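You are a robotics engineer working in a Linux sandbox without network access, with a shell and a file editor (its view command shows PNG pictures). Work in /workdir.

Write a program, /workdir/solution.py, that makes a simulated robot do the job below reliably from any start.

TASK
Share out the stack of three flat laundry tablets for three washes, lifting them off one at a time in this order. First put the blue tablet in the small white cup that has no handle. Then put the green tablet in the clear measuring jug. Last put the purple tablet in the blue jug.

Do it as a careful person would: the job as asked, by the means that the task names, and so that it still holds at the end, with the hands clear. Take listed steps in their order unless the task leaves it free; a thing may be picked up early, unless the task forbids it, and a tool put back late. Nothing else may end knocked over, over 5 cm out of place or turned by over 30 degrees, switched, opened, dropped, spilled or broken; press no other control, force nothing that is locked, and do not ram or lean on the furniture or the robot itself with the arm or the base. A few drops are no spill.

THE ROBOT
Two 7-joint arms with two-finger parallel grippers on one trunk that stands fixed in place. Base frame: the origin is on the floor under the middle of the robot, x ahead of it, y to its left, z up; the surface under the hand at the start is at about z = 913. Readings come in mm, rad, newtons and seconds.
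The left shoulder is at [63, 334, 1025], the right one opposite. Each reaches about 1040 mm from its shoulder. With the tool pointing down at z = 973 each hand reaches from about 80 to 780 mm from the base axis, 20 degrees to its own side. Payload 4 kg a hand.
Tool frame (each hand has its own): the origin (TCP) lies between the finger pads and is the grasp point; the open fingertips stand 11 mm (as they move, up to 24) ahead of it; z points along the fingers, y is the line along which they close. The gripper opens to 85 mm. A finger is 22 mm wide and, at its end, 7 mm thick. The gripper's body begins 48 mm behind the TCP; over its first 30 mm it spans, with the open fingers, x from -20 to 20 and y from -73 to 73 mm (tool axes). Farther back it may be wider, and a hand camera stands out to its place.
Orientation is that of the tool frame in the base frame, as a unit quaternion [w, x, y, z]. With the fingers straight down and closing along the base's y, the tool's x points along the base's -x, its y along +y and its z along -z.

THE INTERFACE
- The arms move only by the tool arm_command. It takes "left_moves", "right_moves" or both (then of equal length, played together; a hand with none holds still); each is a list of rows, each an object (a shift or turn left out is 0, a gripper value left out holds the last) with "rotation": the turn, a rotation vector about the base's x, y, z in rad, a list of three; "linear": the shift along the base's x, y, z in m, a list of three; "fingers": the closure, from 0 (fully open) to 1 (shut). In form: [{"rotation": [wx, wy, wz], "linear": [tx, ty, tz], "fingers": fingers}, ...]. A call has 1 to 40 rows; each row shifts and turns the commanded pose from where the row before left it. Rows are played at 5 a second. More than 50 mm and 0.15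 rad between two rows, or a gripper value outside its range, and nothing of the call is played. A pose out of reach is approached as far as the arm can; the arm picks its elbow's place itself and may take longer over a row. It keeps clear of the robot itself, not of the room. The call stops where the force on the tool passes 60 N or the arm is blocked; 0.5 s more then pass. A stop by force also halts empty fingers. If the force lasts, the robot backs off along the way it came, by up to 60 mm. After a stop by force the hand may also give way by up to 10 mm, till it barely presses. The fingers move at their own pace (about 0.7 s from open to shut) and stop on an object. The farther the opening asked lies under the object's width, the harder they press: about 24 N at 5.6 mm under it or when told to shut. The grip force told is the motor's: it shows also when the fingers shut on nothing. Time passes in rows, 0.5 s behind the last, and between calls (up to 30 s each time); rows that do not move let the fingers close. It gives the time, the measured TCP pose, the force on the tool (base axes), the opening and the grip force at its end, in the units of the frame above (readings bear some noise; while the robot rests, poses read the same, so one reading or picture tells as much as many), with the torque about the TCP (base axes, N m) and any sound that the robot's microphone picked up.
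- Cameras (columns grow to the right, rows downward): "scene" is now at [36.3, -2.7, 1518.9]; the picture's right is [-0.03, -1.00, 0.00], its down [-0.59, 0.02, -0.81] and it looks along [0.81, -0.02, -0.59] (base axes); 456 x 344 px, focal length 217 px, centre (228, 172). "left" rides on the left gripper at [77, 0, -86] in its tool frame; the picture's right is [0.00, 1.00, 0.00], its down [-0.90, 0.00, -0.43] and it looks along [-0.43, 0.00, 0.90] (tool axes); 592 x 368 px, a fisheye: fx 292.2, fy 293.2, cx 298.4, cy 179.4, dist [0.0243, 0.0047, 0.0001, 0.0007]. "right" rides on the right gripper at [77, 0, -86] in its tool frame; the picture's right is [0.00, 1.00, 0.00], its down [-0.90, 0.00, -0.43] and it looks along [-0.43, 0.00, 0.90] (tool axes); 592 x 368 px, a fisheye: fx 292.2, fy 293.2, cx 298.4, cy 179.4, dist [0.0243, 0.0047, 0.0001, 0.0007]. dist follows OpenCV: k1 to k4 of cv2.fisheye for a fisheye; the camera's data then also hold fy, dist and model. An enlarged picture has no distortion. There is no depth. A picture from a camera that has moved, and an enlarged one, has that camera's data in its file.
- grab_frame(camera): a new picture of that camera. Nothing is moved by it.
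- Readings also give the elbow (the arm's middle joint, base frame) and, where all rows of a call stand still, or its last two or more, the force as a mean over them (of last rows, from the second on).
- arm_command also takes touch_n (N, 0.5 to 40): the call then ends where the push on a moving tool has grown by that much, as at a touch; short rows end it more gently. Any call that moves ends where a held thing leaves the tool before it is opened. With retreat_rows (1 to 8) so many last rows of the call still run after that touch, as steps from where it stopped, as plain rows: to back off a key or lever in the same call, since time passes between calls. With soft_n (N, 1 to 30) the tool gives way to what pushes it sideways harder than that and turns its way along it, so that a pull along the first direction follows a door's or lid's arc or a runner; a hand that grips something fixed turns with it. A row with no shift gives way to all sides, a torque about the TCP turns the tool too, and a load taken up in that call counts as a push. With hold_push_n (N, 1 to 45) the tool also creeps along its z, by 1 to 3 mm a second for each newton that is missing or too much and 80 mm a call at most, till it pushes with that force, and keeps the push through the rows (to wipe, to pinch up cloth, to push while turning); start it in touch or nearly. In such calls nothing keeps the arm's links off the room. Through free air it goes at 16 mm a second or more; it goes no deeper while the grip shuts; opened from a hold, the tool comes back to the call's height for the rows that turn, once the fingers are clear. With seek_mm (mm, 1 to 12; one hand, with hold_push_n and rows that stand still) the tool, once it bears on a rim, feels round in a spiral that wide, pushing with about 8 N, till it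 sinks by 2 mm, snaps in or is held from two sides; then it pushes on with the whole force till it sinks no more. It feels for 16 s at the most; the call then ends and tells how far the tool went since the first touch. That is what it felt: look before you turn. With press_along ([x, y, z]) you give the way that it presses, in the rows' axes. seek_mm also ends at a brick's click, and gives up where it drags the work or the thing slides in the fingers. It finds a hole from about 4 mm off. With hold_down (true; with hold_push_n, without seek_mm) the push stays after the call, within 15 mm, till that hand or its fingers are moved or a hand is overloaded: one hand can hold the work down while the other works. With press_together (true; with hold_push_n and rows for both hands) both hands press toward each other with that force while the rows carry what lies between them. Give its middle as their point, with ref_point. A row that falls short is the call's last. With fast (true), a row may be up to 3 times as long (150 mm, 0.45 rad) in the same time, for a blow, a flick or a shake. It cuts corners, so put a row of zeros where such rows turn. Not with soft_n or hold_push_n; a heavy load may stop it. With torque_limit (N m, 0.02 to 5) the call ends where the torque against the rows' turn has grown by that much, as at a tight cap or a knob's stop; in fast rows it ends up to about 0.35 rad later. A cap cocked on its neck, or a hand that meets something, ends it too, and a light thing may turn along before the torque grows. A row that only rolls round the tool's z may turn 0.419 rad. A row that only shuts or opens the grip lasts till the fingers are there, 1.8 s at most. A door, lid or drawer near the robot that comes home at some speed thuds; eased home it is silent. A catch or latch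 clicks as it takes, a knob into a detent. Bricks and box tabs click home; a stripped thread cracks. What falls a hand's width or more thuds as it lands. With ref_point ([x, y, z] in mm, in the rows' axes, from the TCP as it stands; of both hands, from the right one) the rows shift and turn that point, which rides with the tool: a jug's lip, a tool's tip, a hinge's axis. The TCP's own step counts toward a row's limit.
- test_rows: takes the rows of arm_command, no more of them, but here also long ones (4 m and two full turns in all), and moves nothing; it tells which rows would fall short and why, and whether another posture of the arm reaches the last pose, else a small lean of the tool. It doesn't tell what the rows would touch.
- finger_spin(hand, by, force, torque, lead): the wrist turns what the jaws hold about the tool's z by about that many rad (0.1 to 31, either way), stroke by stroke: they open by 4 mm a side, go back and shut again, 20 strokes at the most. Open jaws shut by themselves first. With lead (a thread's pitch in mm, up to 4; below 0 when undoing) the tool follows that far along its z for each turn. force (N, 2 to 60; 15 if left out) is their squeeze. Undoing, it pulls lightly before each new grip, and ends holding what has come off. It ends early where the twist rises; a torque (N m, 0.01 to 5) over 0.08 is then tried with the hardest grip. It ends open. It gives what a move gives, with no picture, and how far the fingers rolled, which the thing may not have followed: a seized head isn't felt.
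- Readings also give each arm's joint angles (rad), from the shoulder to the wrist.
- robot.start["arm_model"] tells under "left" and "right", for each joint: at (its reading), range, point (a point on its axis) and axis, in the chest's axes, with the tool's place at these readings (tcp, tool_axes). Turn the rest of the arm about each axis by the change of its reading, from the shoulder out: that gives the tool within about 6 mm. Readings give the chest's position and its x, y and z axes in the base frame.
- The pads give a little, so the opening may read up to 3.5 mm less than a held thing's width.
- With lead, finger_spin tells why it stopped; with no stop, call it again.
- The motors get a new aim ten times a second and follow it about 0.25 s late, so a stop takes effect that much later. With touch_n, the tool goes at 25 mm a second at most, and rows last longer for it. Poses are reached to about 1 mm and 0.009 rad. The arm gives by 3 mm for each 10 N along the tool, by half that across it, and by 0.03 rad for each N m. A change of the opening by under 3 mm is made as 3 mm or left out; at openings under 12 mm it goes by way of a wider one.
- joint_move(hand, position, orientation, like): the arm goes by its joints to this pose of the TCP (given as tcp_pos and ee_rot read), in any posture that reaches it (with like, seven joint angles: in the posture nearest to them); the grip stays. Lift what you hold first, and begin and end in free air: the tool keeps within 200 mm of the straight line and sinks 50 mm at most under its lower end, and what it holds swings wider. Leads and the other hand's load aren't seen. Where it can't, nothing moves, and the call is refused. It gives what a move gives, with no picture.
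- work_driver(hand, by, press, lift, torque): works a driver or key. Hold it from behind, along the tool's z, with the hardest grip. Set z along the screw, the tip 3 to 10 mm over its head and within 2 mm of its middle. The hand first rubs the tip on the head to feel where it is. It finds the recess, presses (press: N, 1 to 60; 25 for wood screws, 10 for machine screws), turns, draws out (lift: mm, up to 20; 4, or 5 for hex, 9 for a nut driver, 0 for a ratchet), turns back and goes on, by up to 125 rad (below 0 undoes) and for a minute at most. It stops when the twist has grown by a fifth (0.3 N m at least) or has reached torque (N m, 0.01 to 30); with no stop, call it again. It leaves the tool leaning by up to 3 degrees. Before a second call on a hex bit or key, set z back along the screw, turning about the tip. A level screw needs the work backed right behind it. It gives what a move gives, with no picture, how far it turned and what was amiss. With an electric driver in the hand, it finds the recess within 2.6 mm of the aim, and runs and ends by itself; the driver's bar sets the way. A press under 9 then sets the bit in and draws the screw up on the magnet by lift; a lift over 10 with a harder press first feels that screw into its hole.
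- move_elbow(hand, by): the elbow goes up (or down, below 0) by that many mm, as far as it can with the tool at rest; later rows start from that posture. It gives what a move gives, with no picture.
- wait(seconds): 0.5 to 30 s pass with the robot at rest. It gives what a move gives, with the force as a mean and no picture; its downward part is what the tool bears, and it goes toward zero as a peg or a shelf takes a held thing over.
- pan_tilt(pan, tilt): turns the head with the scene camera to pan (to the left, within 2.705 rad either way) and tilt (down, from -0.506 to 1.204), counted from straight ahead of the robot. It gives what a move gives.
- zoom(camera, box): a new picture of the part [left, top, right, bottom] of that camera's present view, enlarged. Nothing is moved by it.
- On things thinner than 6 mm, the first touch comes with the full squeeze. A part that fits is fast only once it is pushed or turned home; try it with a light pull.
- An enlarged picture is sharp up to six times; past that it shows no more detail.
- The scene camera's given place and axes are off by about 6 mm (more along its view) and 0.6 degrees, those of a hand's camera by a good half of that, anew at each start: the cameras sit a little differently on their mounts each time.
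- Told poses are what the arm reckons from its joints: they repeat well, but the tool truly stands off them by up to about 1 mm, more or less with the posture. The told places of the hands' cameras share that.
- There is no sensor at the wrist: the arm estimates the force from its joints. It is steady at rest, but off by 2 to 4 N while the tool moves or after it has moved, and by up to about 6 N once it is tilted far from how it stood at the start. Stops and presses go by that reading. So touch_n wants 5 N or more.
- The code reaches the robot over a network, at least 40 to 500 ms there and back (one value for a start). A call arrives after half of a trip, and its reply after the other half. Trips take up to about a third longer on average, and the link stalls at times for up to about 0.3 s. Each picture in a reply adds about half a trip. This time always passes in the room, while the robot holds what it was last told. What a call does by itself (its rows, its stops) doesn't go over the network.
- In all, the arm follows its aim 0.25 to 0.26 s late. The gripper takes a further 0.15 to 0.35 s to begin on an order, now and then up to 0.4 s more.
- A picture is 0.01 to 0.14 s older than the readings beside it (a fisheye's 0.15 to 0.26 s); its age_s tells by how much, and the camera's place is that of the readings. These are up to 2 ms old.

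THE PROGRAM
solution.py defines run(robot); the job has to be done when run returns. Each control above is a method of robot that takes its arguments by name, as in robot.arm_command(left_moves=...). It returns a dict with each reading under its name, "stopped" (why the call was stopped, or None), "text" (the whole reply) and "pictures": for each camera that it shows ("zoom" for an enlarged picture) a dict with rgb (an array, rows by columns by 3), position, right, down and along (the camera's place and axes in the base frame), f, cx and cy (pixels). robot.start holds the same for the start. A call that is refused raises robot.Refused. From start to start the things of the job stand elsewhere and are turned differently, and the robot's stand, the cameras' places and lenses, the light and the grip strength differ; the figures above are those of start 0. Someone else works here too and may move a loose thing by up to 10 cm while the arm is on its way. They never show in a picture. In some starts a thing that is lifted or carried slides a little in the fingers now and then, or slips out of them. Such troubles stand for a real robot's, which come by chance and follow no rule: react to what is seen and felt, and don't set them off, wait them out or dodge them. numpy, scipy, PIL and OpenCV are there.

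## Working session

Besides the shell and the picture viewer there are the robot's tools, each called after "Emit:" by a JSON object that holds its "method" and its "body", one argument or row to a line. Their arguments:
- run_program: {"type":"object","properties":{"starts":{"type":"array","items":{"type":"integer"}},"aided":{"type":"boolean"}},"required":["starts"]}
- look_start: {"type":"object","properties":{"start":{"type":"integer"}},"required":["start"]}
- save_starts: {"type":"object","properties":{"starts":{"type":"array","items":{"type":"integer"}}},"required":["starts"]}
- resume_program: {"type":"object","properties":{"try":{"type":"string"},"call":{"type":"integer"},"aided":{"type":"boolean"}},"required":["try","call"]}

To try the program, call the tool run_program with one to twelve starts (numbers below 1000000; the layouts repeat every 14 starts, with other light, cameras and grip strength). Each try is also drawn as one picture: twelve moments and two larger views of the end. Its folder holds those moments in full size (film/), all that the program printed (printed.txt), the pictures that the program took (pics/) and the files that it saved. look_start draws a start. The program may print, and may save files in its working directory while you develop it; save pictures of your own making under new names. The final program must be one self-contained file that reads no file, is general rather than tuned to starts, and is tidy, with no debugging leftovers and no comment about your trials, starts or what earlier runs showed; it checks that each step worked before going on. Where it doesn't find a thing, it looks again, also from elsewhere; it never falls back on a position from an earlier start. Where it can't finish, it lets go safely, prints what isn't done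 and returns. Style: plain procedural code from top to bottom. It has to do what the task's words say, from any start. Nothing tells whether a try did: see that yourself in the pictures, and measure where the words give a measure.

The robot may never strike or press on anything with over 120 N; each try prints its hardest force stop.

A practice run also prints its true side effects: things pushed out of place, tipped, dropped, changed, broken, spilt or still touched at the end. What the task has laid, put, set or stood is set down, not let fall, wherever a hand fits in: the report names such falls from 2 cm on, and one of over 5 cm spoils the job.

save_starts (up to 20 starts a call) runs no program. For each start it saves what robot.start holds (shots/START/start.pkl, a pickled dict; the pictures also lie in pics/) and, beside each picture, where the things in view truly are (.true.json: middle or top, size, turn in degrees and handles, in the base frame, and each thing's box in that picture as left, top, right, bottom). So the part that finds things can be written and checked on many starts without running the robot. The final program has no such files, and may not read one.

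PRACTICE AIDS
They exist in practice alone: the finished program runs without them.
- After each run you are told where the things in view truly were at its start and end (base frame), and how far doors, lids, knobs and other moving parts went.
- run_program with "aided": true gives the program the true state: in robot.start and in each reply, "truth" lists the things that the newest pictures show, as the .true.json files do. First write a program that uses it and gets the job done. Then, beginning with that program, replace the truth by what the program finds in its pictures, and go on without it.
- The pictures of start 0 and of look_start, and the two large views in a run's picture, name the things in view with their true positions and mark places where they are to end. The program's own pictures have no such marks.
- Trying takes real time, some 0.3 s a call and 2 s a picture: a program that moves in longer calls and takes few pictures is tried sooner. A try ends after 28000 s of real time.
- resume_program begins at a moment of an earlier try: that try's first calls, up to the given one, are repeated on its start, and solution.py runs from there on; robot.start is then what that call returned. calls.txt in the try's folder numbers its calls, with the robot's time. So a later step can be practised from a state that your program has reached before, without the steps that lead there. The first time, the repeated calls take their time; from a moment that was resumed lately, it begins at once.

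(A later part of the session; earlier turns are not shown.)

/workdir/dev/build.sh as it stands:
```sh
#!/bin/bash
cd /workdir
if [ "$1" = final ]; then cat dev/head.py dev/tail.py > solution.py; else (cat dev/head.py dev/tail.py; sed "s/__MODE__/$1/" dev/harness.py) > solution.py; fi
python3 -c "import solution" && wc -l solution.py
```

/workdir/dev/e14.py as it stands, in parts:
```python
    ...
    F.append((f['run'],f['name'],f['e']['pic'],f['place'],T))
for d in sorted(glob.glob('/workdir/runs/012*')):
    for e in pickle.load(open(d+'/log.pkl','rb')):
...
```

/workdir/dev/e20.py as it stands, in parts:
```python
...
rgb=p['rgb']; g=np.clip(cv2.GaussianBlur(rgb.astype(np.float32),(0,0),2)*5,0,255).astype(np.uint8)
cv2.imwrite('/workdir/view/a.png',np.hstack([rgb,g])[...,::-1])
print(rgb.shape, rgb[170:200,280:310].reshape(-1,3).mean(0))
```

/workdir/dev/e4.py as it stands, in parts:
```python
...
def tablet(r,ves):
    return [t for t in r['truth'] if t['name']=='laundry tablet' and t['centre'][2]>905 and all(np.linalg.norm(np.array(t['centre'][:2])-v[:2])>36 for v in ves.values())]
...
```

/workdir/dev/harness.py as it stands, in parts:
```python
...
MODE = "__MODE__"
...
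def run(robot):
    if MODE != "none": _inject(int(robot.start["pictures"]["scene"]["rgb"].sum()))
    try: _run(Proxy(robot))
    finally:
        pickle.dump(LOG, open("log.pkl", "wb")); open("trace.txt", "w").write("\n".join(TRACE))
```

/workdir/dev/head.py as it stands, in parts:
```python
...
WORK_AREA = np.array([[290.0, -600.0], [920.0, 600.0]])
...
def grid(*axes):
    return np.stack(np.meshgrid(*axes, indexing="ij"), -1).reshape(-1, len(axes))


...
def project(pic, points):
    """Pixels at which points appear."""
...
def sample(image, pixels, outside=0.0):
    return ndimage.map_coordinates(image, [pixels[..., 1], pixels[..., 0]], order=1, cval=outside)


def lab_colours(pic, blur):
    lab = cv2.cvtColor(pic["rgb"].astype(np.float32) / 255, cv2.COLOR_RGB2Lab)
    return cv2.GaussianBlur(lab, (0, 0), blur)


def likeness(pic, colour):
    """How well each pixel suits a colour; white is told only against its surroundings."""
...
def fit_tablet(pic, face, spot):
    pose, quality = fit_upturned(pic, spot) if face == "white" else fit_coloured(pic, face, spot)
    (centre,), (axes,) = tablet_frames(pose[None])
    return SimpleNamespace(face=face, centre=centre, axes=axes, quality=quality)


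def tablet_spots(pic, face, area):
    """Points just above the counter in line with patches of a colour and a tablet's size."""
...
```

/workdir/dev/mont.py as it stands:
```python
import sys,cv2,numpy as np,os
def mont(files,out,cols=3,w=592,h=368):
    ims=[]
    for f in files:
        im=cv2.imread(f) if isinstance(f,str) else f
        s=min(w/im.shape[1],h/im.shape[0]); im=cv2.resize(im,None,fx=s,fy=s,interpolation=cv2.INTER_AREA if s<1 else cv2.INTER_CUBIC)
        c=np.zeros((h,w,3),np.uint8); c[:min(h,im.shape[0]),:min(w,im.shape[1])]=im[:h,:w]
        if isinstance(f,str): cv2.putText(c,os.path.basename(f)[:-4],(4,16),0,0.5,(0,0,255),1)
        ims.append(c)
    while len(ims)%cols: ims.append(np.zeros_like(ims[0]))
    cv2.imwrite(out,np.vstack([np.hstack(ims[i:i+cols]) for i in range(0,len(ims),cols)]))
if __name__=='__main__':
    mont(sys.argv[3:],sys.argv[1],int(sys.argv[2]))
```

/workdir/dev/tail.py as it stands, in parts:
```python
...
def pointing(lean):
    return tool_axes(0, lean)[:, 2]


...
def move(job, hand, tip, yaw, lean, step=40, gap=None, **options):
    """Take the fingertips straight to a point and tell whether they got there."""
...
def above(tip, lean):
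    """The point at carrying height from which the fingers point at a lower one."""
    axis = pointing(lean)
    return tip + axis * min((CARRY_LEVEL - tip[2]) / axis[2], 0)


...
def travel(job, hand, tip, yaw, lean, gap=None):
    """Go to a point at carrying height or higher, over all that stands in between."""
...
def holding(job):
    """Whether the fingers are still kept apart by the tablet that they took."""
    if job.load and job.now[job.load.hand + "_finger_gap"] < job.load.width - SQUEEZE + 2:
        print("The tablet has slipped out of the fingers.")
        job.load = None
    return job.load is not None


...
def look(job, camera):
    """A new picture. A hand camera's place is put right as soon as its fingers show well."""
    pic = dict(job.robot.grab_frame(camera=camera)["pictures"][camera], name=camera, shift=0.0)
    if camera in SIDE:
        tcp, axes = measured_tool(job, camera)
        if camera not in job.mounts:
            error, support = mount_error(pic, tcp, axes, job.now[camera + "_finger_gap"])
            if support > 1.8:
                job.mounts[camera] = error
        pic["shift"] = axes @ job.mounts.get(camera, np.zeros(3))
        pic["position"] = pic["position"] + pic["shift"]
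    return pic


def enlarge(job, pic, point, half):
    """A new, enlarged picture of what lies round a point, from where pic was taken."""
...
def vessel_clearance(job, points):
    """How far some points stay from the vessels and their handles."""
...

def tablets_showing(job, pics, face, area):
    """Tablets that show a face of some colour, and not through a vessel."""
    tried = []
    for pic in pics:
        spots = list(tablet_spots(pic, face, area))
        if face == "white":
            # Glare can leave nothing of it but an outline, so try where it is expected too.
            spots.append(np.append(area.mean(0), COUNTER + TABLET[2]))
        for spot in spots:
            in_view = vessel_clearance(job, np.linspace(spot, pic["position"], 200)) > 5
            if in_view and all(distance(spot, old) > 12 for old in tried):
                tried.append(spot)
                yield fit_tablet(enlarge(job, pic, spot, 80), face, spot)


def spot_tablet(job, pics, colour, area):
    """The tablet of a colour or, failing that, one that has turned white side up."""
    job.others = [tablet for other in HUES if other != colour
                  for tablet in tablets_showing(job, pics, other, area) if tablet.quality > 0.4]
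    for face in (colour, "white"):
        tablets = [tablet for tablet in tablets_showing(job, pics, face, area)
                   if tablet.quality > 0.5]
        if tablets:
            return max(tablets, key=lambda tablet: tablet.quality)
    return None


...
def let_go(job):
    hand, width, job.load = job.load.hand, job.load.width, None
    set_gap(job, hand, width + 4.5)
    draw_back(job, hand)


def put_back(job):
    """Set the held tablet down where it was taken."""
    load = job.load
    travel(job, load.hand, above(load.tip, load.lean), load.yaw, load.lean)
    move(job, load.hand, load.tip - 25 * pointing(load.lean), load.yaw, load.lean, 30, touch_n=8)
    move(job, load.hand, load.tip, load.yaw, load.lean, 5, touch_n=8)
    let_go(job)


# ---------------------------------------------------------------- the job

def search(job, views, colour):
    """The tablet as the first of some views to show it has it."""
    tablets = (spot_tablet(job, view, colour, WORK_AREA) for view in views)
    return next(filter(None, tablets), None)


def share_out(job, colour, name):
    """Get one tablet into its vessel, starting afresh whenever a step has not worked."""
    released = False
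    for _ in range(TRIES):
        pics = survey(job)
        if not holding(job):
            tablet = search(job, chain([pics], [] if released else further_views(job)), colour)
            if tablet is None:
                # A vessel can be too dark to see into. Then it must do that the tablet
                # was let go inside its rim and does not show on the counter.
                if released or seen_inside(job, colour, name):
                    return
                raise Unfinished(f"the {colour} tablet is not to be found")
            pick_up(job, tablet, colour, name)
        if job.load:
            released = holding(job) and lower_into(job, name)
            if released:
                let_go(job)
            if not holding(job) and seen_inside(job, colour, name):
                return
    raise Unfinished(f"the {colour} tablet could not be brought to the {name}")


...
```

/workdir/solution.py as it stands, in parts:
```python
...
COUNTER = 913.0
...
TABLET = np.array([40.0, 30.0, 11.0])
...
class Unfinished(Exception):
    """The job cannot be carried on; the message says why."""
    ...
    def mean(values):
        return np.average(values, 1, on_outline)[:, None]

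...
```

```bash
cd /workdir && cat runs/017_start1007/pics/010_zoom.json | head -c 600; echo; cat > dev/ends.py <<'E'
"""The last look into each vessel in unaided tries."""
import sys,glob,json,numpy as np,cv2
rows=[]
for d in sorted(sum((glob.glob('/workdir/runs/'+a) for a in sys.argv[1:]),[])):
    Z=[]
    for f in sorted(glob.glob(d+'/pics/*_zoom.json')):
        j=json.load(open(f)); p=np.array(j['position'],float); a=np.array(j['along'],float)
        if 1290<p[2]<1450:
            at=(p+a*(926-p[2])/a[2])[:2]; im=cv2.imread(f[:-4]+'png'); half=im.shape[0]/2/j['f']*np.linalg.norm(np.append(at,926)-p)
            Z=[z for z in Z if np.linalg.norm(z[0]-at)>45]+[(at,im,f[-13:-10],half)]
    ims=[]
    for at,im,n,_ in Z[-3:]:
        h,w=im.shape[:2]; im=im[h//5:-h//5,w//5:-w//5].astype(np.float32)
        im=cv2.resize(im,(130,130),interpolation=cv2.INTER_AREA); im=(255*(im/255)**0.55).astype(np.uint8)
        cv2.putText(im,'%s:%s'%(d.split('start')[1],n),(2,12),0,.42,(0,0,255),1); ims.append(im)
    if len(Z)!=3: print(d,len(Z))
    rows.append(np.hstack(ims+[np.zeros((130,130,3),np.uint8)]*(3-len(ims))+[np.zeros((130,10,3),np.uint8)]))
while len(rows)%3: rows.append(np.zeros_like(rows[0]))
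cv2.imwrite('/workdir/view/a.png',np.vstack([np.hstack(rows[i:i+3]) for i in range(0,len(rows),3)]))
E
python3 dev/ends.py '016*' '017*'
```

```text
{"position": [28.8, 0.1, 1503.5], "right": [0.0006, -1.0, 0.0], "down": [-0.7172, -0.0005, -0.6969], "along": [0.6969, 0.0004, -0.7172], "f": 1394.8, "cx": 407.8, "cy": 483.7, "age_s": 0.02}
```

View /workdir/view/a.png

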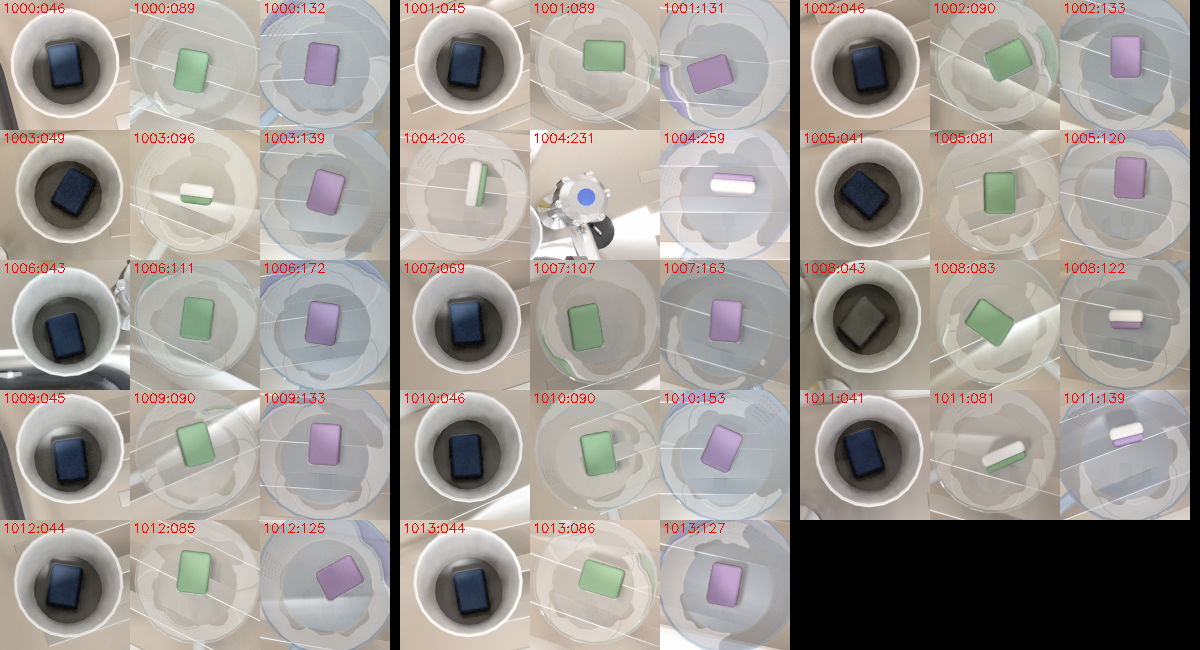

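```bash
cd /workdir && ls runs/016_start1004/pics/*.png | sed 's/.*\///' | awk -F_ '$1>=204' | tr '\n' ' '; python3 - <<'E'
import glob,cv2,sys
sys.path.insert(0,'/workdir/dev')
from mont import mont
F=[f for f in sorted(glob.glob('/workdir/runs/016_start1004/pics/*.png')) if 207<=int(f.split('/')[-1][:3])<=245]
ims=[]
for f in F[:30]:
    im=cv2.imread(f)[...,::-1].copy(); cv2.putText(im,f.split('/')[-1][:-4],(5,40),0,1.4,(255,0,0),3); ims.append(im)
mont(ims,'/workdir/view/a.png',6,260,200)
E
```

```text
205_right.png 206_zoom.png 208_scene.png 209_zoom.png 210_zoom.png 211_zoom.png 212_zoom.png 213_zoom.png 214_zoom.png 215_zoom.png 216_zoom.png 217_zoom.png 218_zoom.png 219_zoom.png 220_zoom.png 221_zoom.png 222_zoom.png 223_zoom.png 224_zoom.png 225_zoom.png 228_left.png 229_zoom.png 230_zoom.png 231_zoom.png 234_right.png 235_zoom.png 238_right.png 240_right.png 242_right.png 247_right.png 249_right.png 252_right.png 258_right.png 259_zoom.png 262_scene.png 263_zoom.png 264_zoom.png 265_zoom.png 266_zoom.png 267_zoom.png 268_zoom.png 269_zoom.png 
```

View /workdir/view/a.png

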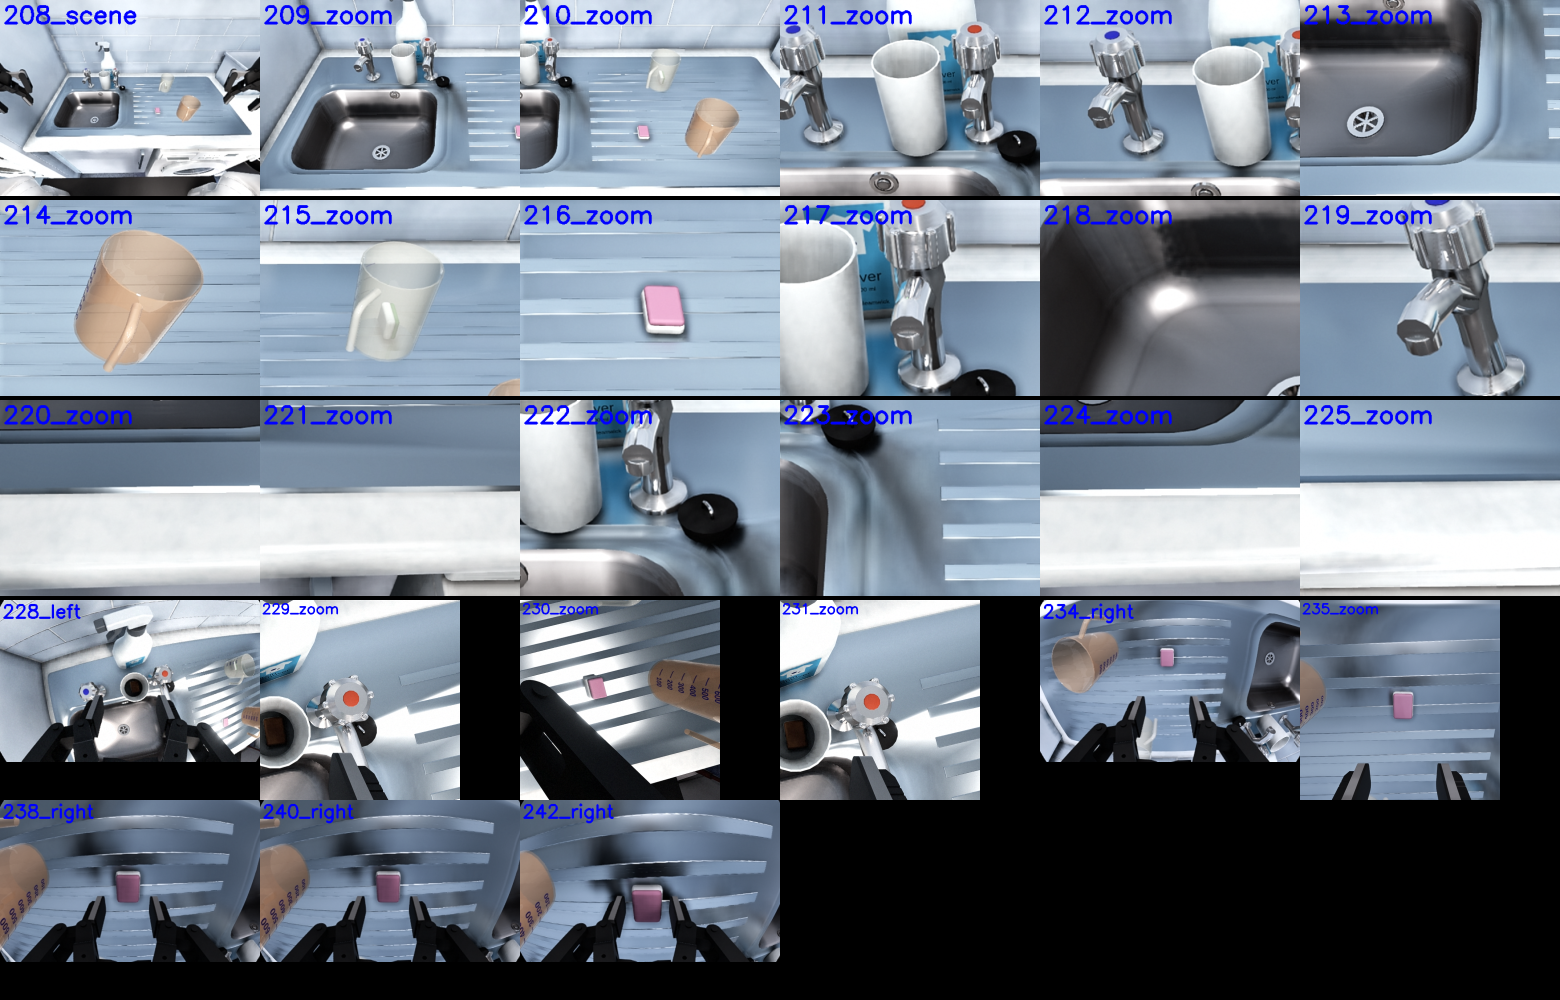

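```bash
cd /workdir/dev && cat > e22.py <<'E'
import sys,json,glob; sys.path.insert(0,'/workdir/dev')
from head import *
def load(f):
    j=json.load(open(f+'.json')); p={k:(np.array(v,float) if isinstance(v,list) else v) for k,v in j.items()}; p['rgb']=cv2.imread(f+'.png')[...,::-1].copy(); return p
if __name__=='__main__':
  for n in (216,230,235):
    p=load('/workdir/runs/016_start1004/pics/%d_zoom'%n); h,w=p['rgb'].shape[:2]
    ray=p['along']+p['right']*(w/2-p['cx'])/p['f']+p['down']*(h/2-p['cy'])/p['f']; spot=p['position']+ray*(924-p['position'][2])/ray[2]
    t=fit_tablet(p,'purple',spot); px=project(p,t.centre+[0,0,5]+grid([-8,0,8],[-6,0,6],[0]))
    lab=lab_colours(p,0.7); L,a,b=[np.median(sample(lab[...,k],px)) for k in range(3)]
    print(n,spot.round(),t.centre.round(),round(t.quality,2),'L %.0f c %.1f h %.0f'%(L,np.hypot(a,b),np.degrees(np.arctan2(b,a))%360),'like',sample(likeness(p,'purple'),px).round(2))
E
python3 e22.py
```

```text
216 [ 494. -163.  924.] [ 494. -157.  932.] 0.1 L 73 c 13.2 h 69 like [1. 1. 0. 1. 1. 0. 0. 0. 0.]
230 [ 444. -206.  924.] [ 454. -209.  926.] 0.0 L 49 c 5.5 h 83 like [0. 0. 0. 0. 0. 0. 0. 0. 0.]
235 [ 469. -186.  924.] [ 479. -182.  918.] 1.0 L 56 c 32.0 h 317 like [1. 1. 1. 1. 1. 1. 1. 1. 1.]
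```

```bash
cd /workdir/dev && cat > e23.py <<'E'
from e22 import *
D='/workdir/runs/016_start1004/pics/'
for n in (209,210): print(n,tablet_spots(load(D+'%d_zoom'%n),'purple',WORK_AREA))
print(228,tablet_spots(load(D+'228_left'),'purple',WORK_AREA))
p=load(D+'216_zoom')
for s in ([494,-163],[494,-170],[494,-176],[494,-182]):
    t=fit_tablet(p,'purple',np.array([*s,924.])); print(s,t.centre.round(),round(t.quality,2))
E
python3 e23.py
```

```text
209 [[ 492. -164.  924.]]
210 [[ 488. -172.  924.]]
228 [[ 474. -172.  924.]
 [ 732.   54.  924.]
 [ 406. -388.  924.]]
[494, -163] [ 475. -161.  940.] -0.13
[494, -170] [ 488. -173.  918.] 1.0
[494, -176] [ 488. -173.  918.] 1.0
[494, -182] [ 474. -172.  940.] -0.11
```

```bash
cd /workdir && cp solution.py dev/solution_v3_14of14.py && python3 - <<'E'
p='dev/tail.py'; s=open(p).read()
a=s[s.index("def tablets_showing"):s.index("def spot_tablet")]
b='''def tablets_showing(job, pics, face, area):
    """Tablets that show a face of some colour, and not through a vessel."""
    for pic in pics:
        spots = list(tablet_spots(pic, face, area))
        if face == "white":
            # Glare can leave nothing of it but an outline, so try where it is expected too.
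            spots.append(np.append(area.mean(0), COUNTER + TABLET[2]))
        for spot in spots:
            if vessel_clearance(job, np.linspace(spot, pic["position"], 200)) > 5:
                yield fit_tablet(enlarge(job, pic, spot, 80), face, spot)


'''
open(p,'w').write(s.replace(a,b))
p='dev/harness.py'; s=open(p).read()
s=s.replace('''    if MODE != "none": _inject''','''    if MODE == "exit":
        real_note, real_lower, count = note_vessels, lower_into, []
        def note(job, pics, least):
            count.append(1)
            return real_note(job, pics, 2 if len(count) == 1 else least)
        def lower(job, name):
            done = real_lower(job, name)
            if name == "clear jug": raise Unfinished("forced for practice")
            return done
        globals().update(note_vessels=note, lower_into=lower)
    elif MODE != "none": _inject''')
open(p,'w').write(s)
E
dev/build.sh exit
```

```text
933 solution.py
```

Emit:
{"method": "run_program", "body": {
  "starts": [360,361,364],
  "aided": true
}}

```text
start 360: the program ran to its end; ended at 156 s after 125 calls; force stops 0; side effects: none; picture: runs/018_start360/film.png
truly, at the start (base frame, mm): laundry tablet middle [480.0, -180.0, 940.0], turned 180.0 degrees; dosing cup middle [710.0, 168.0, 972.0], turned 55.0 degrees; laundry tablet middle [480.0, -180.0, 929.0], turned -180.0 degrees; measuring jug middle [670.0, -252.0, 968.0], turned 134.0 degrees; laundry tablet middle [480.0, -180.0, 918.0], turned -180.0 degrees; catch jug middle [430.0, -322.0, 973.0], turned 150.0 degrees; cold tap handle middle [724.0, 90.0, 1038.0], turned to 0.0 degrees (shut 0.0, open 180.0); sink plug middle [688.0, 48.0, 925.0], turned -150.0 degrees
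truly, at the end (base frame, mm): laundry tablet middle [715.0, 170.0, 922.0], turned -174.0 degrees; dosing cup middle [710.0, 169.0, 972.0], turned 54.0 degrees; laundry tablet middle [481.0, -178.0, 929.0], turned 180.0 degrees; measuring jug middle [670.0, -252.0, 968.0], turned 134.0 degrees; laundry tablet middle [480.0, -180.0, 918.0], turned -180.0 degrees; catch jug middle [430.0, -322.0, 973.0], turned 150.0 degrees
truly, parts that move: cold tap handle turns from 0 (shut) to 180 (open) degrees: 0 at the start, 0 to 0 on the way, 0 at the end; stain remover trigger turns from 0 (shut) to 24 (open) degrees: -0 at the start, -0 to -0 on the way, -0 at the end; hot tap handle turns from 0 (shut) to 180 (open) degrees: 0 at the start, 0 to 0 on the way, 0 at the end; detergent drawer slides from 0 (shut) to 150 (open) mm: 0 at the start, 0 to 0 on the way, 0 at the end
The blue tablet is in the white cup.
Stopped: forced for practice
Not done: the green tablet into the clear jug.
Not done: the purple tablet into the blue jug.

start 361: the program ran to its end; ended at 139 s after 87 calls; force stops 0; side effects: none; picture: runs/018_start361/film.png
truly, at the start (base frame, mm): laundry tablet middle [480.0, 20.0, 940.0], turned 180.0 degrees; dosing cup middle [780.0, 166.0, 972.0], turned -1.0 degrees; laundry tablet middle [480.0, 20.0, 929.0], turned 180.0 degrees; measuring jug middle [651.0, 130.0, 968.0], turned -171.0 degrees; laundry tablet middle [480.0, 20.0, 918.0], turned 180.0 degrees; catch jug middle [766.0, -176.0, 973.0], turned 9.0 degrees; cold tap handle middle [724.0, 290.0, 1038.0], turned to 0.0 degrees (shut 0.0, open 180.0)
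truly, at the end (base frame, mm): dosing cup middle [779.0, 167.0, 972.0], turned 1.0 degrees; laundry tablet middle [660.0, 147.0, 937.0], turned 169.0 degrees; measuring jug middle [649.0, 138.0, 968.0], turned -172.0 degrees; laundry tablet middle [480.0, 20.0, 918.0], turned 180.0 degrees; catch jug middle [766.0, -176.0, 973.0], turned 9.0 degrees
truly, parts that move: cold tap handle turns from 0 (shut) to 180 (open) degrees: 0 at the start, 0 to 0 on the way, 0 at the end; stain remover trigger turns from 0 (shut) to 24 (open) degrees: -0 at the start, -0 to -0 on the way, -0 at the end; hot tap handle turns from 0 (shut) to 180 (open) degrees: 0 at the start, 0 to 0 on the way, 0 at the end; detergent drawer slides from 0 (shut) to 150 (open) mm: 0 at the start, 0 to 0 on the way, 0 at the end
The blue tablet is in the white cup.
Stopped: forced for practice
Not done: the green tablet into the clear jug.
Not done: the purple tablet into the blue jug.

start 364: the program ran to its end; ended at 118 s after 84 calls; force stops 0; side effects: none; picture: runs/018_start364/film.png
truly, at the start (base frame, mm): laundry tablet middle [530.0, 20.0, 940.0], turned 180.0 degrees; dosing cup middle [850.0, 248.0, 972.0], turned 180.0 degrees; laundry tablet middle [530.0, 20.0, 929.0], turned 180.0 degrees; measuring jug middle [771.0, 10.0, 968.0], turned -154.0 degrees; laundry tablet middle [530.0, 20.0, 918.0], turned 180.0 degrees; catch jug middle [789.0, -205.0, 973.0], turned -36.0 degrees
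truly, at the end (base frame, mm): dosing cup middle [850.0, 250.0, 972.0], turned 173.0 degrees; laundry tablet middle [530.0, 19.0, 929.0], turned -180.0 degrees; measuring jug middle [771.0, 10.0, 968.0], turned -154.0 degrees; laundry tablet middle [530.0, 20.0, 918.0], turned -180.0 degrees; catch jug middle [789.0, -205.0, 973.0], turned -36.0 degrees
truly, parts that move: cold tap handle turns from 0 (shut) to 180 (open) degrees: 0 at the start, 0 to 0 on the way, 0 at the end; stain remover trigger turns from 0 (shut) to 24 (open) degrees: -0 at the start, -0 to -0 on the way, -0 at the end; hot tap handle turns from 0 (shut) to 180 (open) degrees: 0 at the start, 0 to 0 on the way, 0 at the end; detergent drawer slides from 0 (shut) to 150 (open) mm: 0 at the start, 0 to 0 on the way, 0 at the end; washer spin speed button slides from 0 (shut) to 3 (open) mm: -0 at the start, -0 to -0 on the way, -0 at the end; washer extra rinse button slides from 0 (shut) to 3 (open) mm: -0 at the start, -0 to -0 on the way, -0 at the end
The blue tablet is in the white cup.
Stopped: forced for practice
Not done: the green tablet into the clear jug.
Not done: the purple tablet into the blue jug.
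```

```bash
cd /workdir && tail -32 runs/018_start361/trace.txt | cut -c1-260; for d in runs/018*; do grep -c "look(left)\|look(right)" $d/trace.txt; head -40 $d/trace.txt | grep -E "look\(" | cut -c1-60 | tr '\n' ';'; echo; done
```

```text
66 look(left) -> pic41
66 fit_tablet(pic41,green,[480.9, 21.3, 932.5]) -> {face=green centre=[480.5, 21.3, 929.5] quality=1.00 up=[-0.0, 0.0, 1.0] x=[1.0, -0.01]}
67 move(left,[480.5, 21.3, 926.5],0.00,[0.0, 0.0],5) -> True gap 46.0 stop None at [480.1, 21.1, 926.1] elbow [267.1, 221.9, 1375.1]
68 look(left) -> pic42
68 fit_tablet(pic42,green,[480.5, 21.3, 932.5]) -> {face=green centre=[481.1, 21.3, 929.5] quality=1.00 up=[-0.0, 0.0, 1.0] x=[1.0, -0.01]}
68 close_in({face=green centre=[480.0, 21.4, 929.5] quality=1.00 up=[0.0, 0.0, 1.0] x=[-1.0, 0.0]},{hand=left width=30.00 gap=46.00 tip=[480.5, 21.3, 926.5] yaw=0.00 lean=[0.0, 0.0] cost=1.87}) -> True
69 set_gap(left,25.00) -> None gap 30.0 stop None at [480.0, 21.1, 926.6] elbow [266.3, 222.1, 1374.9]
70 move(left,[480.0, 21.2, 956.6],0.00,[0.0, -0.01],10) -> True gap 30.0 stop None at [479.9, 20.2, 956.2] elbow [257.1, 224.0, 1381.1]
71 move(left,[479.9, 20.9, 1085.0],0.00,[0.0, -0.01],30) -> True gap 30.0 stop None at [479.5, 21.9, 1085.3] elbow [244.0, 230.9, 1390.2]
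72 move(left,[667.2, 140.9, 1095.0],-0.14,[0.19, -0.06],30) -> True gap 30.0 stop None at [667.7, 140.1, 1095.0] elbow [320.0, 272.1, 1350.8]
73 look(left) -> pic43
73 fit_vessel(pic43,clear jug,arr) -> ([671.3, 134.0],0.67)
73 follow_vessel(pic43,clear jug,120) -> 10.13
74 move(left,[665.5, 135.9, 1053.0],-0.15,[0.19, -0.06],15) -> True gap 30.0 stop None at [664.6, 135.8, 1052.8] elbow [311.9, 278.0, 1358.1]
75 look(left) -> pic44
75 fit_vessel(pic44,clear jug,arr) -> ([669.2, 134.4],0.54)
75 follow_vessel(pic44,clear jug,120) -> 2.16
76 move(left,[673.4, 133.0, 1001.0],-0.15,[0.19, -0.06],5) -> True gap 30.0 stop None at [673.4, 133.2, 1000.7] elbow [322.1, 277.0, 1349.0]
77 look(left) -> pic45
77 fit_vessel(pic45,clear jug,arr) -> ([669.2, 134.0],0.61)
77 follow_vessel(pic45,clear jug,120) -> 0.38
77 lower_into(clear jug) -> True
78 move(left,[667.7, 135.2, 1030.7],-0.14,[0.19, -0.07],10) -> True gap 30.0 stop None at [668.4, 135.6, 1030.7] elbow [316.1, 277.1, 1355.0]
79 move(left,[657.9, 138.7, 1085.0],-0.14,[0.19, -0.06],30) -> True gap 30.0 stop None at [658.5, 138.5, 1085.0] elbow [309.9, 276.9, 1358.9]
80 move(left,[480.5, 21.3, 1085.0],0.00,[0.0, 0.0],30,None) -> False gap 22.0 stop stopped in row 3 (left hand): the held thing left the tool; the commanded pose is now the measured one at [606.8, 105.4, 1086.8] elbow [285.0, 264.9, 1375.0]
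81 move(left,[480.5, 21.3, 951.5],0.00,[0.0, 0.0],30) -> True gap 25.2 stop None at [480.3, 20.7, 951.6] elbow [261.8, 228.1, 1380.1]
82 move(left,[480.5, 21.3, 926.5],0.00,[0.0, 0.0],5) -> True gap 25.2 stop None at [480.5, 21.4, 925.3] elbow [272.0, 222.0, 1371.9]
83 set_gap(left,34.50) -> None gap 34.0 stop None at [480.4, 21.4, 925.5] elbow [271.1, 222.2, 1371.9]
84 move(left,[480.5, 21.3, 955.5],-0.00,[-0.01, 0.01],10) -> True gap 34.0 stop None at [480.0, 21.6, 956.3] elbow [261.2, 224.2, 1378.8]
85 move(left,[480.7, 20.9, 1085.0],-0.00,[-0.01, 0.01],30) -> True gap 34.0 stop None at [481.2, 20.7, 1084.2] elbow [249.8, 227.1, 1386.1]
86 move(left,[433.2, 56.7, 1230.0],-0.00,[-0.01, 0.01]) -> False gap 34.0 stop None at [435.2, 55.6, 1219.7] elbow [220.0, 237.1, 1403.0]
87 move(left,[250.0, 320.0, 1230.0],0.45,[0.0, 0.0],40,None) -> True gap 34.0 stop None at [251.3, 319.9, 1229.9] elbow [-34.0, 352.0, 1433.9]
19
4 look(scene) -> pic0;16 look(left) -> pic11;
16
4 look(scene) -> pic0;14 look(left) -> pic9;
16
4 look(scene) -> pic0;13 look(left) -> pic8;
```

```bash
cd /workdir && python3 - <<'E'
p='dev/tail.py'; s=open(p).read()
a=s[s.index("def put_back"):s.index("\n\n# ---------------------------------------------------------------- the job")]
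b='''def put_back(job):
    """Set the held tablet down where it was taken."""
    load = job.load
    travel(job, load.hand, above(load.tip, load.lean), load.yaw, load.lean)
    if holding(job):
        for back, step in ((25, 30), (0, 5)):
            stage = load.tip - back * pointing(load.lean)
            move(job, load.hand, stage, load.yaw, load.lean, step, touch_n=8)
        let_go(job)
'''
s=s.replace(a,b)
a='"""The tablet as the first of some views to show it has it."""'
assert a in s
s=s.replace(a,'"""Go through views until one of them shows the tablet."""')
a='''                # A vessel can be too dark to see into. Then it must do that the tablet
                # was let go inside its rim and does not show on the counter.
'''
assert a in s
s=s.replace(a,'''                # A vessel can be too dark to see into. Then it is enough that the tablet
                # was let go inside the rim and does not show on the counter.
''')
open(p,'w').write(s)
E
dev/build.sh final; awk 'length>100' solution.py; grep -n "open(\|pickle\|truth\|harness" solution.py; sed -n '/the job$/,$p' solution.py
```

```text
847 solution.py
# ---------------------------------------------------------------- the job

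def search(job, views, colour):
    """Go through views until one of them shows the tablet."""
    tablets = (spot_tablet(job, view, colour, WORK_AREA) for view in views)
    return next(filter(None, tablets), None)


def share_out(job, colour, name):
    """Get one tablet into its vessel, starting afresh whenever a step has not worked."""
    released = False
    for _ in range(TRIES):
        pics = survey(job)
        if not holding(job):
            tablet = search(job, chain([pics], [] if released else further_views(job)), colour)
            if tablet is None:
                # A vessel can be too dark to see into. Then it is enough that the tablet
                # was let go inside the rim and does not show on the counter.
                if released or seen_inside(job, colour, name):
                    return
                raise Unfinished(f"the {colour} tablet is not to be found")
            pick_up(job, tablet, colour, name)
        if job.load:
            released = holding(job) and lower_into(job, name)
            if released:
                let_go(job)
            if not holding(job) and seen_inside(job, colour, name):
                return
    raise Unfinished(f"the {colour} tablet could not be brought to the {name}")


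def run(robot):
    job = SimpleNamespace(robot=robot, now=dict(robot.start), mounts={}, vessels={},
                          others=[], misses=[], load=None)
    to_do = list(STEPS)
    try:
        job.now.update(robot.pan_tilt(pan=0.0, tilt=0.8))
        while to_do:
            share_out(job, *to_do[0])
            print("The %s tablet is in the %s." % to_do.pop(0))
        survey(job)
    except (Unfinished, robot.Refused) as trouble:
        print("Stopped:", trouble)
        for step in to_do:
            print("Not done: the %s tablet into the %s." % step)
        try:
            if holding(job):
                put_back(job)
            for hand in SIDE:
                park(job, hand)
        except (Unfinished, robot.Refused) as trouble:
            print("The hands could not be taken clear:", trouble)
```

Emit:
{"method": "run_program", "body": {
  "starts": [2000,2001,2002,2003,2004,2005,2006]
}}

```text
start 2000: the program ran to its end; ended at 159 s after 119 calls; force stops 0; side effects: none; picture: runs/019_start2000/film.png
truly, at the start (base frame, mm): laundry tablet middle [480.0, -30.0, 940.0], turned 180.0 degrees; dosing cup middle [703.0, 300.0, 972.0], turned -170.0 degrees; laundry tablet middle [480.0, -30.0, 929.0], turned 180.0 degrees; measuring jug middle [768.0, -19.0, 968.0], turned -39.0 degrees; laundry tablet middle [480.0, -30.0, 918.0], turned 180.0 degrees; catch jug middle [488.0, -389.0, 973.0], turned 156.0 degrees; cold tap handle middle [724.0, 240.0, 1038.0], turned to 0.0 degrees (shut 0.0, open 180.0)
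truly, at the end (base frame, mm): laundry tablet middle [698.0, 298.0, 922.0], turned 111.0 degrees; dosing cup middle [703.0, 300.0, 972.0], turned -171.0 degrees; laundry tablet middle [755.0, -15.0, 922.0], turned 114.0 degrees; measuring jug middle [769.0, -19.0, 968.0], turned -39.0 degrees; laundry tablet middle [499.0, -383.0, 922.0], turned -120.0 degrees; catch jug middle [488.0, -389.0, 973.0], turned 156.0 degrees
truly, parts that move: cold tap handle turns from 0 (shut) to 180 (open) degrees: 0 at the start, 0 to 0 on the way, -0 at the end; detergent drawer slides from 0 (shut) to 150 (open) mm: 0 at the start, 0 to 0 on the way, 0 at the end; washer spin speed button slides from 0 (shut) to 3 (open) mm: -0 at the start, -0 to -0 on the way, -0 at the end; washer extra rinse button slides from 0 (shut) to 3 (open) mm: -0 at the start, -0 to -0 on the way, -0 at the end; stain remover trigger turns from 0 (shut) to 24 (open) degrees: -0 at the start, -0 to -0 on the way, -0 at the end; hot tap handle turns from 0 (shut) to 180 (open) degrees: 0 at the start, 0 to 0 on the way, 0 at the end; washer programme dial turns from 0 (shut) to 300 (open) degrees: 0 at the start, 0 to 0 on the way, 0 at the end
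The blue tablet is in the white cup.
The green tablet is in the clear jug.
The purple tablet is in the blue jug.

start 2001: the program ran to its end; ended at 164 s after 118 calls; force stops 0; side effects: none; picture: runs/019_start2001/film.png
truly, at the start (base frame, mm): laundry tablet middle [530.0, 20.0, 940.0], turned 180.0 degrees; dosing cup middle [648.0, 149.0, 972.0], turned 72.0 degrees; laundry tablet middle [530.0, 20.0, 929.0], turned 180.0 degrees; measuring jug middle [826.0, 93.0, 968.0], turned -111.0 degrees; laundry tablet middle [530.0, 20.0, 918.0], turned 180.0 degrees; catch jug middle [674.0, -166.0, 973.0], turned -138.0 degrees
truly, at the end (base frame, mm): dosing cup middle [649.0, 148.0, 972.0], turned 71.0 degrees; laundry tablet middle [831.0, 105.0, 922.0], turned 63.0 degrees; measuring jug middle [827.0, 92.0, 968.0], turned -111.0 degrees; laundry tablet middle [696.0, -150.0, 922.0], turned -100.0 degrees; catch jug middle [674.0, -166.0, 973.0], turned -138.0 degrees
truly, parts that move: cold tap handle turns from 0 (shut) to 180 (open) degrees: 0 at the start, 0 to 0 on the way, 0 at the end; detergent drawer slides from 0 (shut) to 150 (open) mm: 0 at the start, 0 to 0 on the way, 0 at the end; washer spin speed button slides from 0 (shut) to 3 (open) mm: -0 at the start, -0 to -0 on the way, -0 at the end; washer extra rinse button slides from 0 (shut) to 3 (open) mm: -0 at the start, -0 to -0 on the way, -0 at the end; stain remover trigger turns from 0 (shut) to 24 (open) degrees: -0 at the start, -0 to -0 on the way, -0 at the end; hot tap handle turns from 0 (shut) to 180 (open) degrees: 0 at the start, 0 to 0 on the way, 0 at the end
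The blue tablet is in the white cup.
The green tablet is in the clear jug.
The purple tablet is in the blue jug.

start 2002: the program ran to its end; ended at 140 s after 111 calls; force stops 0; side effects: none; picture: runs/019_start2002/film.png
truly, at the start (base frame, mm): laundry tablet middle [530.0, 20.0, 940.0], turned 180.0 degrees; dosing cup middle [850.0, 248.0, 972.0], turned 180.0 degrees; laundry tablet middle [530.0, 20.0, 929.0], turned 180.0 degrees; measuring jug middle [771.0, 10.0, 968.0], turned -154.0 degrees; laundry tablet middle [530.0, 20.0, 918.0], turned 180.0 degrees; catch jug middle [789.0, -205.0, 973.0], turned -36.0 degrees
truly, at the end (base frame, mm): dosing cup middle [853.0, 247.0, 972.0], turned 179.0 degrees; laundry tablet middle [784.0, 19.0, 922.0], turned 107.0 degrees; measuring jug middle [770.0, 10.0, 968.0], turned -154.0 degrees; laundry tablet middle [784.0, -200.0, 922.0], turned 84.0 degrees; catch jug middle [789.0, -205.0, 973.0], turned -36.0 degrees
truly, parts that move: cold tap handle turns from 0 (shut) to 180 (open) degrees: 0 at the start, 0 to 0 on the way, 0 at the end; detergent drawer slides from 0 (shut) to 150 (open) mm: 0 at the start, 0 to 0 on the way, 0 at the end; washer spin speed button slides from 0 (shut) to 3 (open) mm: -0 at the start, -0 to -0 on the way, -0 at the end; washer extra rinse button slides from 0 (shut) to 3 (open) mm: -0 at the start, -0 to -0 on the way, -0 at the end; hot tap handle turns from 0 (shut) to 180 (open) degrees: 0 at the start, 0 to 0 on the way, 0 at the end; stain remover trigger turns from 0 (shut) to 24 (open) degrees: -0 at the start, -0 to -0 on the way, -0 at the end
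The blue tablet is in the white cup.
The green tablet is in the clear jug.
The purple tablet is in the blue jug.

start 2003: the program ran to its end; ended at 190 s after 129 calls; force stops 0; side effects: none; picture: runs/019_start2003/film.png
truly, at the start (base frame, mm): laundry tablet middle [480.0, 20.0, 940.0], turned 180.0 degrees; dosing cup middle [576.0, 209.0, 972.0], turned -77.0 degrees; laundry tablet middle [480.0, 20.0, 929.0], turned 180.0 degrees; measuring jug middle [707.0, 79.0, 968.0], turned 90.0 degrees; laundry tablet middle [480.0, 20.0, 918.0], turned 180.0 degrees; catch jug middle [686.0, -308.0, 973.0], turned -65.0 degrees; cold tap handle middle [724.0, 290.0, 1038.0], turned to 0.0 degrees (shut 0.0, open 180.0)
truly, at the end (base frame, mm): laundry tablet middle [582.0, 209.0, 922.0], turned 176.0 degrees; dosing cup middle [577.0, 209.0, 972.0], turned -77.0 degrees; laundry tablet middle [718.0, 52.0, 922.0], turned 149.0 degrees; measuring jug middle [707.0, 78.0, 968.0], turned 90.0 degrees; laundry tablet middle [691.0, -288.0, 922.0], turned -163.0 degrees; catch jug middle [686.0, -308.0, 973.0], turned -65.0 degrees
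truly, parts that move: cold tap handle turns from 0 (shut) to 180 (open) degrees: 0 at the start, 0 to 0 on the way, 0 at the end; detergent drawer slides from 0 (shut) to 150 (open) mm: 0 at the start, 0 to 0 on the way, 0 at the end; stain remover trigger turns from 0 (shut) to 24 (open) degrees: -0 at the start, -0 to -0 on the way, -0 at the end; hot tap handle turns from 0 (shut) to 180 (open) degrees: 0 at the start, 0 to 0 on the way, 0 at the end
The blue tablet is in the white cup.
The green tablet is in the clear jug.
The purple tablet is in the blue jug.

start 2004: the program ran to its end; ended at 169 s after 126 calls; force stops 0; side effects: none; picture: runs/019_start2004/film.png
truly, at the start (base frame, mm): laundry tablet middle [480.0, 20.0, 940.0], turned 180.0 degrees; dosing cup middle [779.0, 35.0, 972.0], turned 80.0 degrees; laundry tablet middle [480.0, 20.0, 929.0], turned -180.0 degrees; measuring jug middle [552.0, 157.0, 968.0], turned 175.0 degrees; laundry tablet middle [480.0, 20.0, 918.0], turned -180.0 degrees; catch jug middle [569.0, -318.0, 973.0], turned 39.0 degrees; cold tap handle middle [724.0, 290.0, 1038.0], turned to 0.0 degrees (shut 0.0, open 180.0)
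truly, at the end (base frame, mm): dosing cup middle [780.0, 33.0, 972.0], turned 79.0 degrees; laundry tablet middle [576.0, 151.0, 922.0], turned 75.0 degrees; measuring jug middle [552.0, 157.0, 968.0], turned 176.0 degrees; laundry tablet middle [562.0, -328.0, 922.0], turned 172.0 degrees; catch jug middle [569.0, -318.0, 973.0], turned 39.0 degrees
truly, parts that move: cold tap handle turns from 0 (shut) to 180 (open) degrees: 0 at the start, 0 to 0 on the way, 0 at the end; detergent drawer slides from 0 (shut) to 150 (open) mm: 0 at the start, 0 to 0 on the way, 0 at the end; washer spin speed button slides from 0 (shut) to 3 (open) mm: -0 at the start, -0 to -0 on the way, -0 at the end; washer extra rinse button slides from 0 (shut) to 3 (open) mm: -0 at the start, -0 to -0 on the way, -0 at the end; stain remover trigger turns from 0 (shut) to 24 (open) degrees: -0 at the start, -0 to -0 on the way, -0 at the end; hot tap handle turns from 0 (shut) to 180 (open) degrees: 0 at the start, 0 to 0 on the way, 0 at the end
The blue tablet is in the white cup.
The green tablet is in the clear jug.
The purple tablet is in the blue jug.

start 2005: the program ran to its end; ended at 180 s after 111 calls; force stops 0; side effects: none; picture: runs/019_start2005/film.png
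truly, at the start (base frame, mm): laundry tablet middle [530.0, 70.0, 940.0], turned 180.0 degrees; dosing cup middle [835.0, 272.0, 972.0], turned -68.0 degrees; laundry tablet middle [530.0, 70.0, 929.0], turned 180.0 degrees; measuring jug middle [791.0, -121.0, 968.0], turned 129.0 degrees; laundry tablet middle [530.0, 70.0, 918.0], turned 180.0 degrees; catch jug middle [728.0, 101.0, 973.0], turned 110.0 degrees
truly, at the end (base frame, mm): dosing cup middle [834.0, 275.0, 972.0], turned -70.0 degrees; laundry tablet middle [800.0, -146.0, 922.0], turned 177.0 degrees; measuring jug middle [791.0, -120.0, 968.0], turned 129.0 degrees; laundry tablet middle [746.0, 83.0, 922.0], turned -160.0 degrees; catch jug middle [729.0, 101.0, 973.0], turned 110.0 degrees
truly, parts that move: cold tap handle turns from 0 (shut) to 180 (open) degrees: 0 at the start, 0 to 0 on the way, 0 at the end; detergent drawer slides from 0 (shut) to 150 (open) mm: 0 at the start, 0 to 0 on the way, 0 at the end; washer spin speed button slides from 0 (shut) to 3 (open) mm: -0 at the start, -0 to -0 on the way, -0 at the end; washer extra rinse button slides from 0 (shut) to 3 (open) mm: -0 at the start, -0 to -0 on the way, -0 at the end; stain remover trigger turns from 0 (shut) to 24 (open) degrees: -0 at the start, -0 to -0 on the way, -0 at the end; hot tap handle turns from 0 (shut) to 180 (open) degrees: 0 at the start, 0 to 0 on the way, 0 at the end
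The blue tablet is in the white cup.
The green tablet is in the clear jug.
The purple tablet is in the blue jug.

start 2006: the program ran to its end; ended at 148 s after 130 calls; force stops 0; side effects: none; picture: runs/019_start2006/film.png
truly, at the start (base frame, mm): laundry tablet middle [530.0, 20.0, 940.0], turned 180.0 degrees; dosing cup middle [658.0, 135.0, 972.0], turned 52.0 degrees; laundry tablet middle [530.0, 20.0, 929.0], turned 180.0 degrees; measuring jug middle [684.0, -33.0, 968.0], turned -152.0 degrees; laundry tablet middle [530.0, 20.0, 918.0], turned 180.0 degrees; catch jug middle [820.0, -209.0, 973.0], turned 164.0 degrees
truly, at the end (base frame, mm): laundry tablet middle [656.0, 131.0, 922.0], turned 73.0 degrees; dosing cup middle [659.0, 134.0, 972.0], turned 52.0 degrees; laundry tablet middle [710.0, -15.0, 922.0], turned -155.0 degrees; measuring jug middle [684.0, -33.0, 968.0], turned -152.0 degrees; laundry tablet middle [851.0, -213.0, 922.0], turned 77.0 degrees; catch jug middle [820.0, -209.0, 973.0], turned 164.0 degrees
truly, parts that move: cold tap handle turns from 0 (shut) to 180 (open) degrees: 0 at the start, 0 to 0 on the way, 0 at the end; detergent drawer slides from 0 (shut) to 150 (open) mm: 0 at the start, 0 to 0 on the way, 0 at the end; washer spin speed button slides from 0 (shut) to 3 (open) mm: -0 at the start, -0 to -0 on the way, -0 at the end; washer extra rinse button slides from 0 (shut) to 3 (open) mm: -0 at the start, -0 to -0 on the way, -0 at the end; stain remover trigger turns from 0 (shut) to 24 (open) degrees: -0 at the start, -0 to -0 on the way, -0 at the end; hot tap handle turns from 0 (shut) to 180 (open) degrees: 0 at the start, 0 to 0 on the way, 0 at the end
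The blue tablet is in the white cup.
The green tablet is in the clear jug.
The purple tablet is in the blue jug.
```

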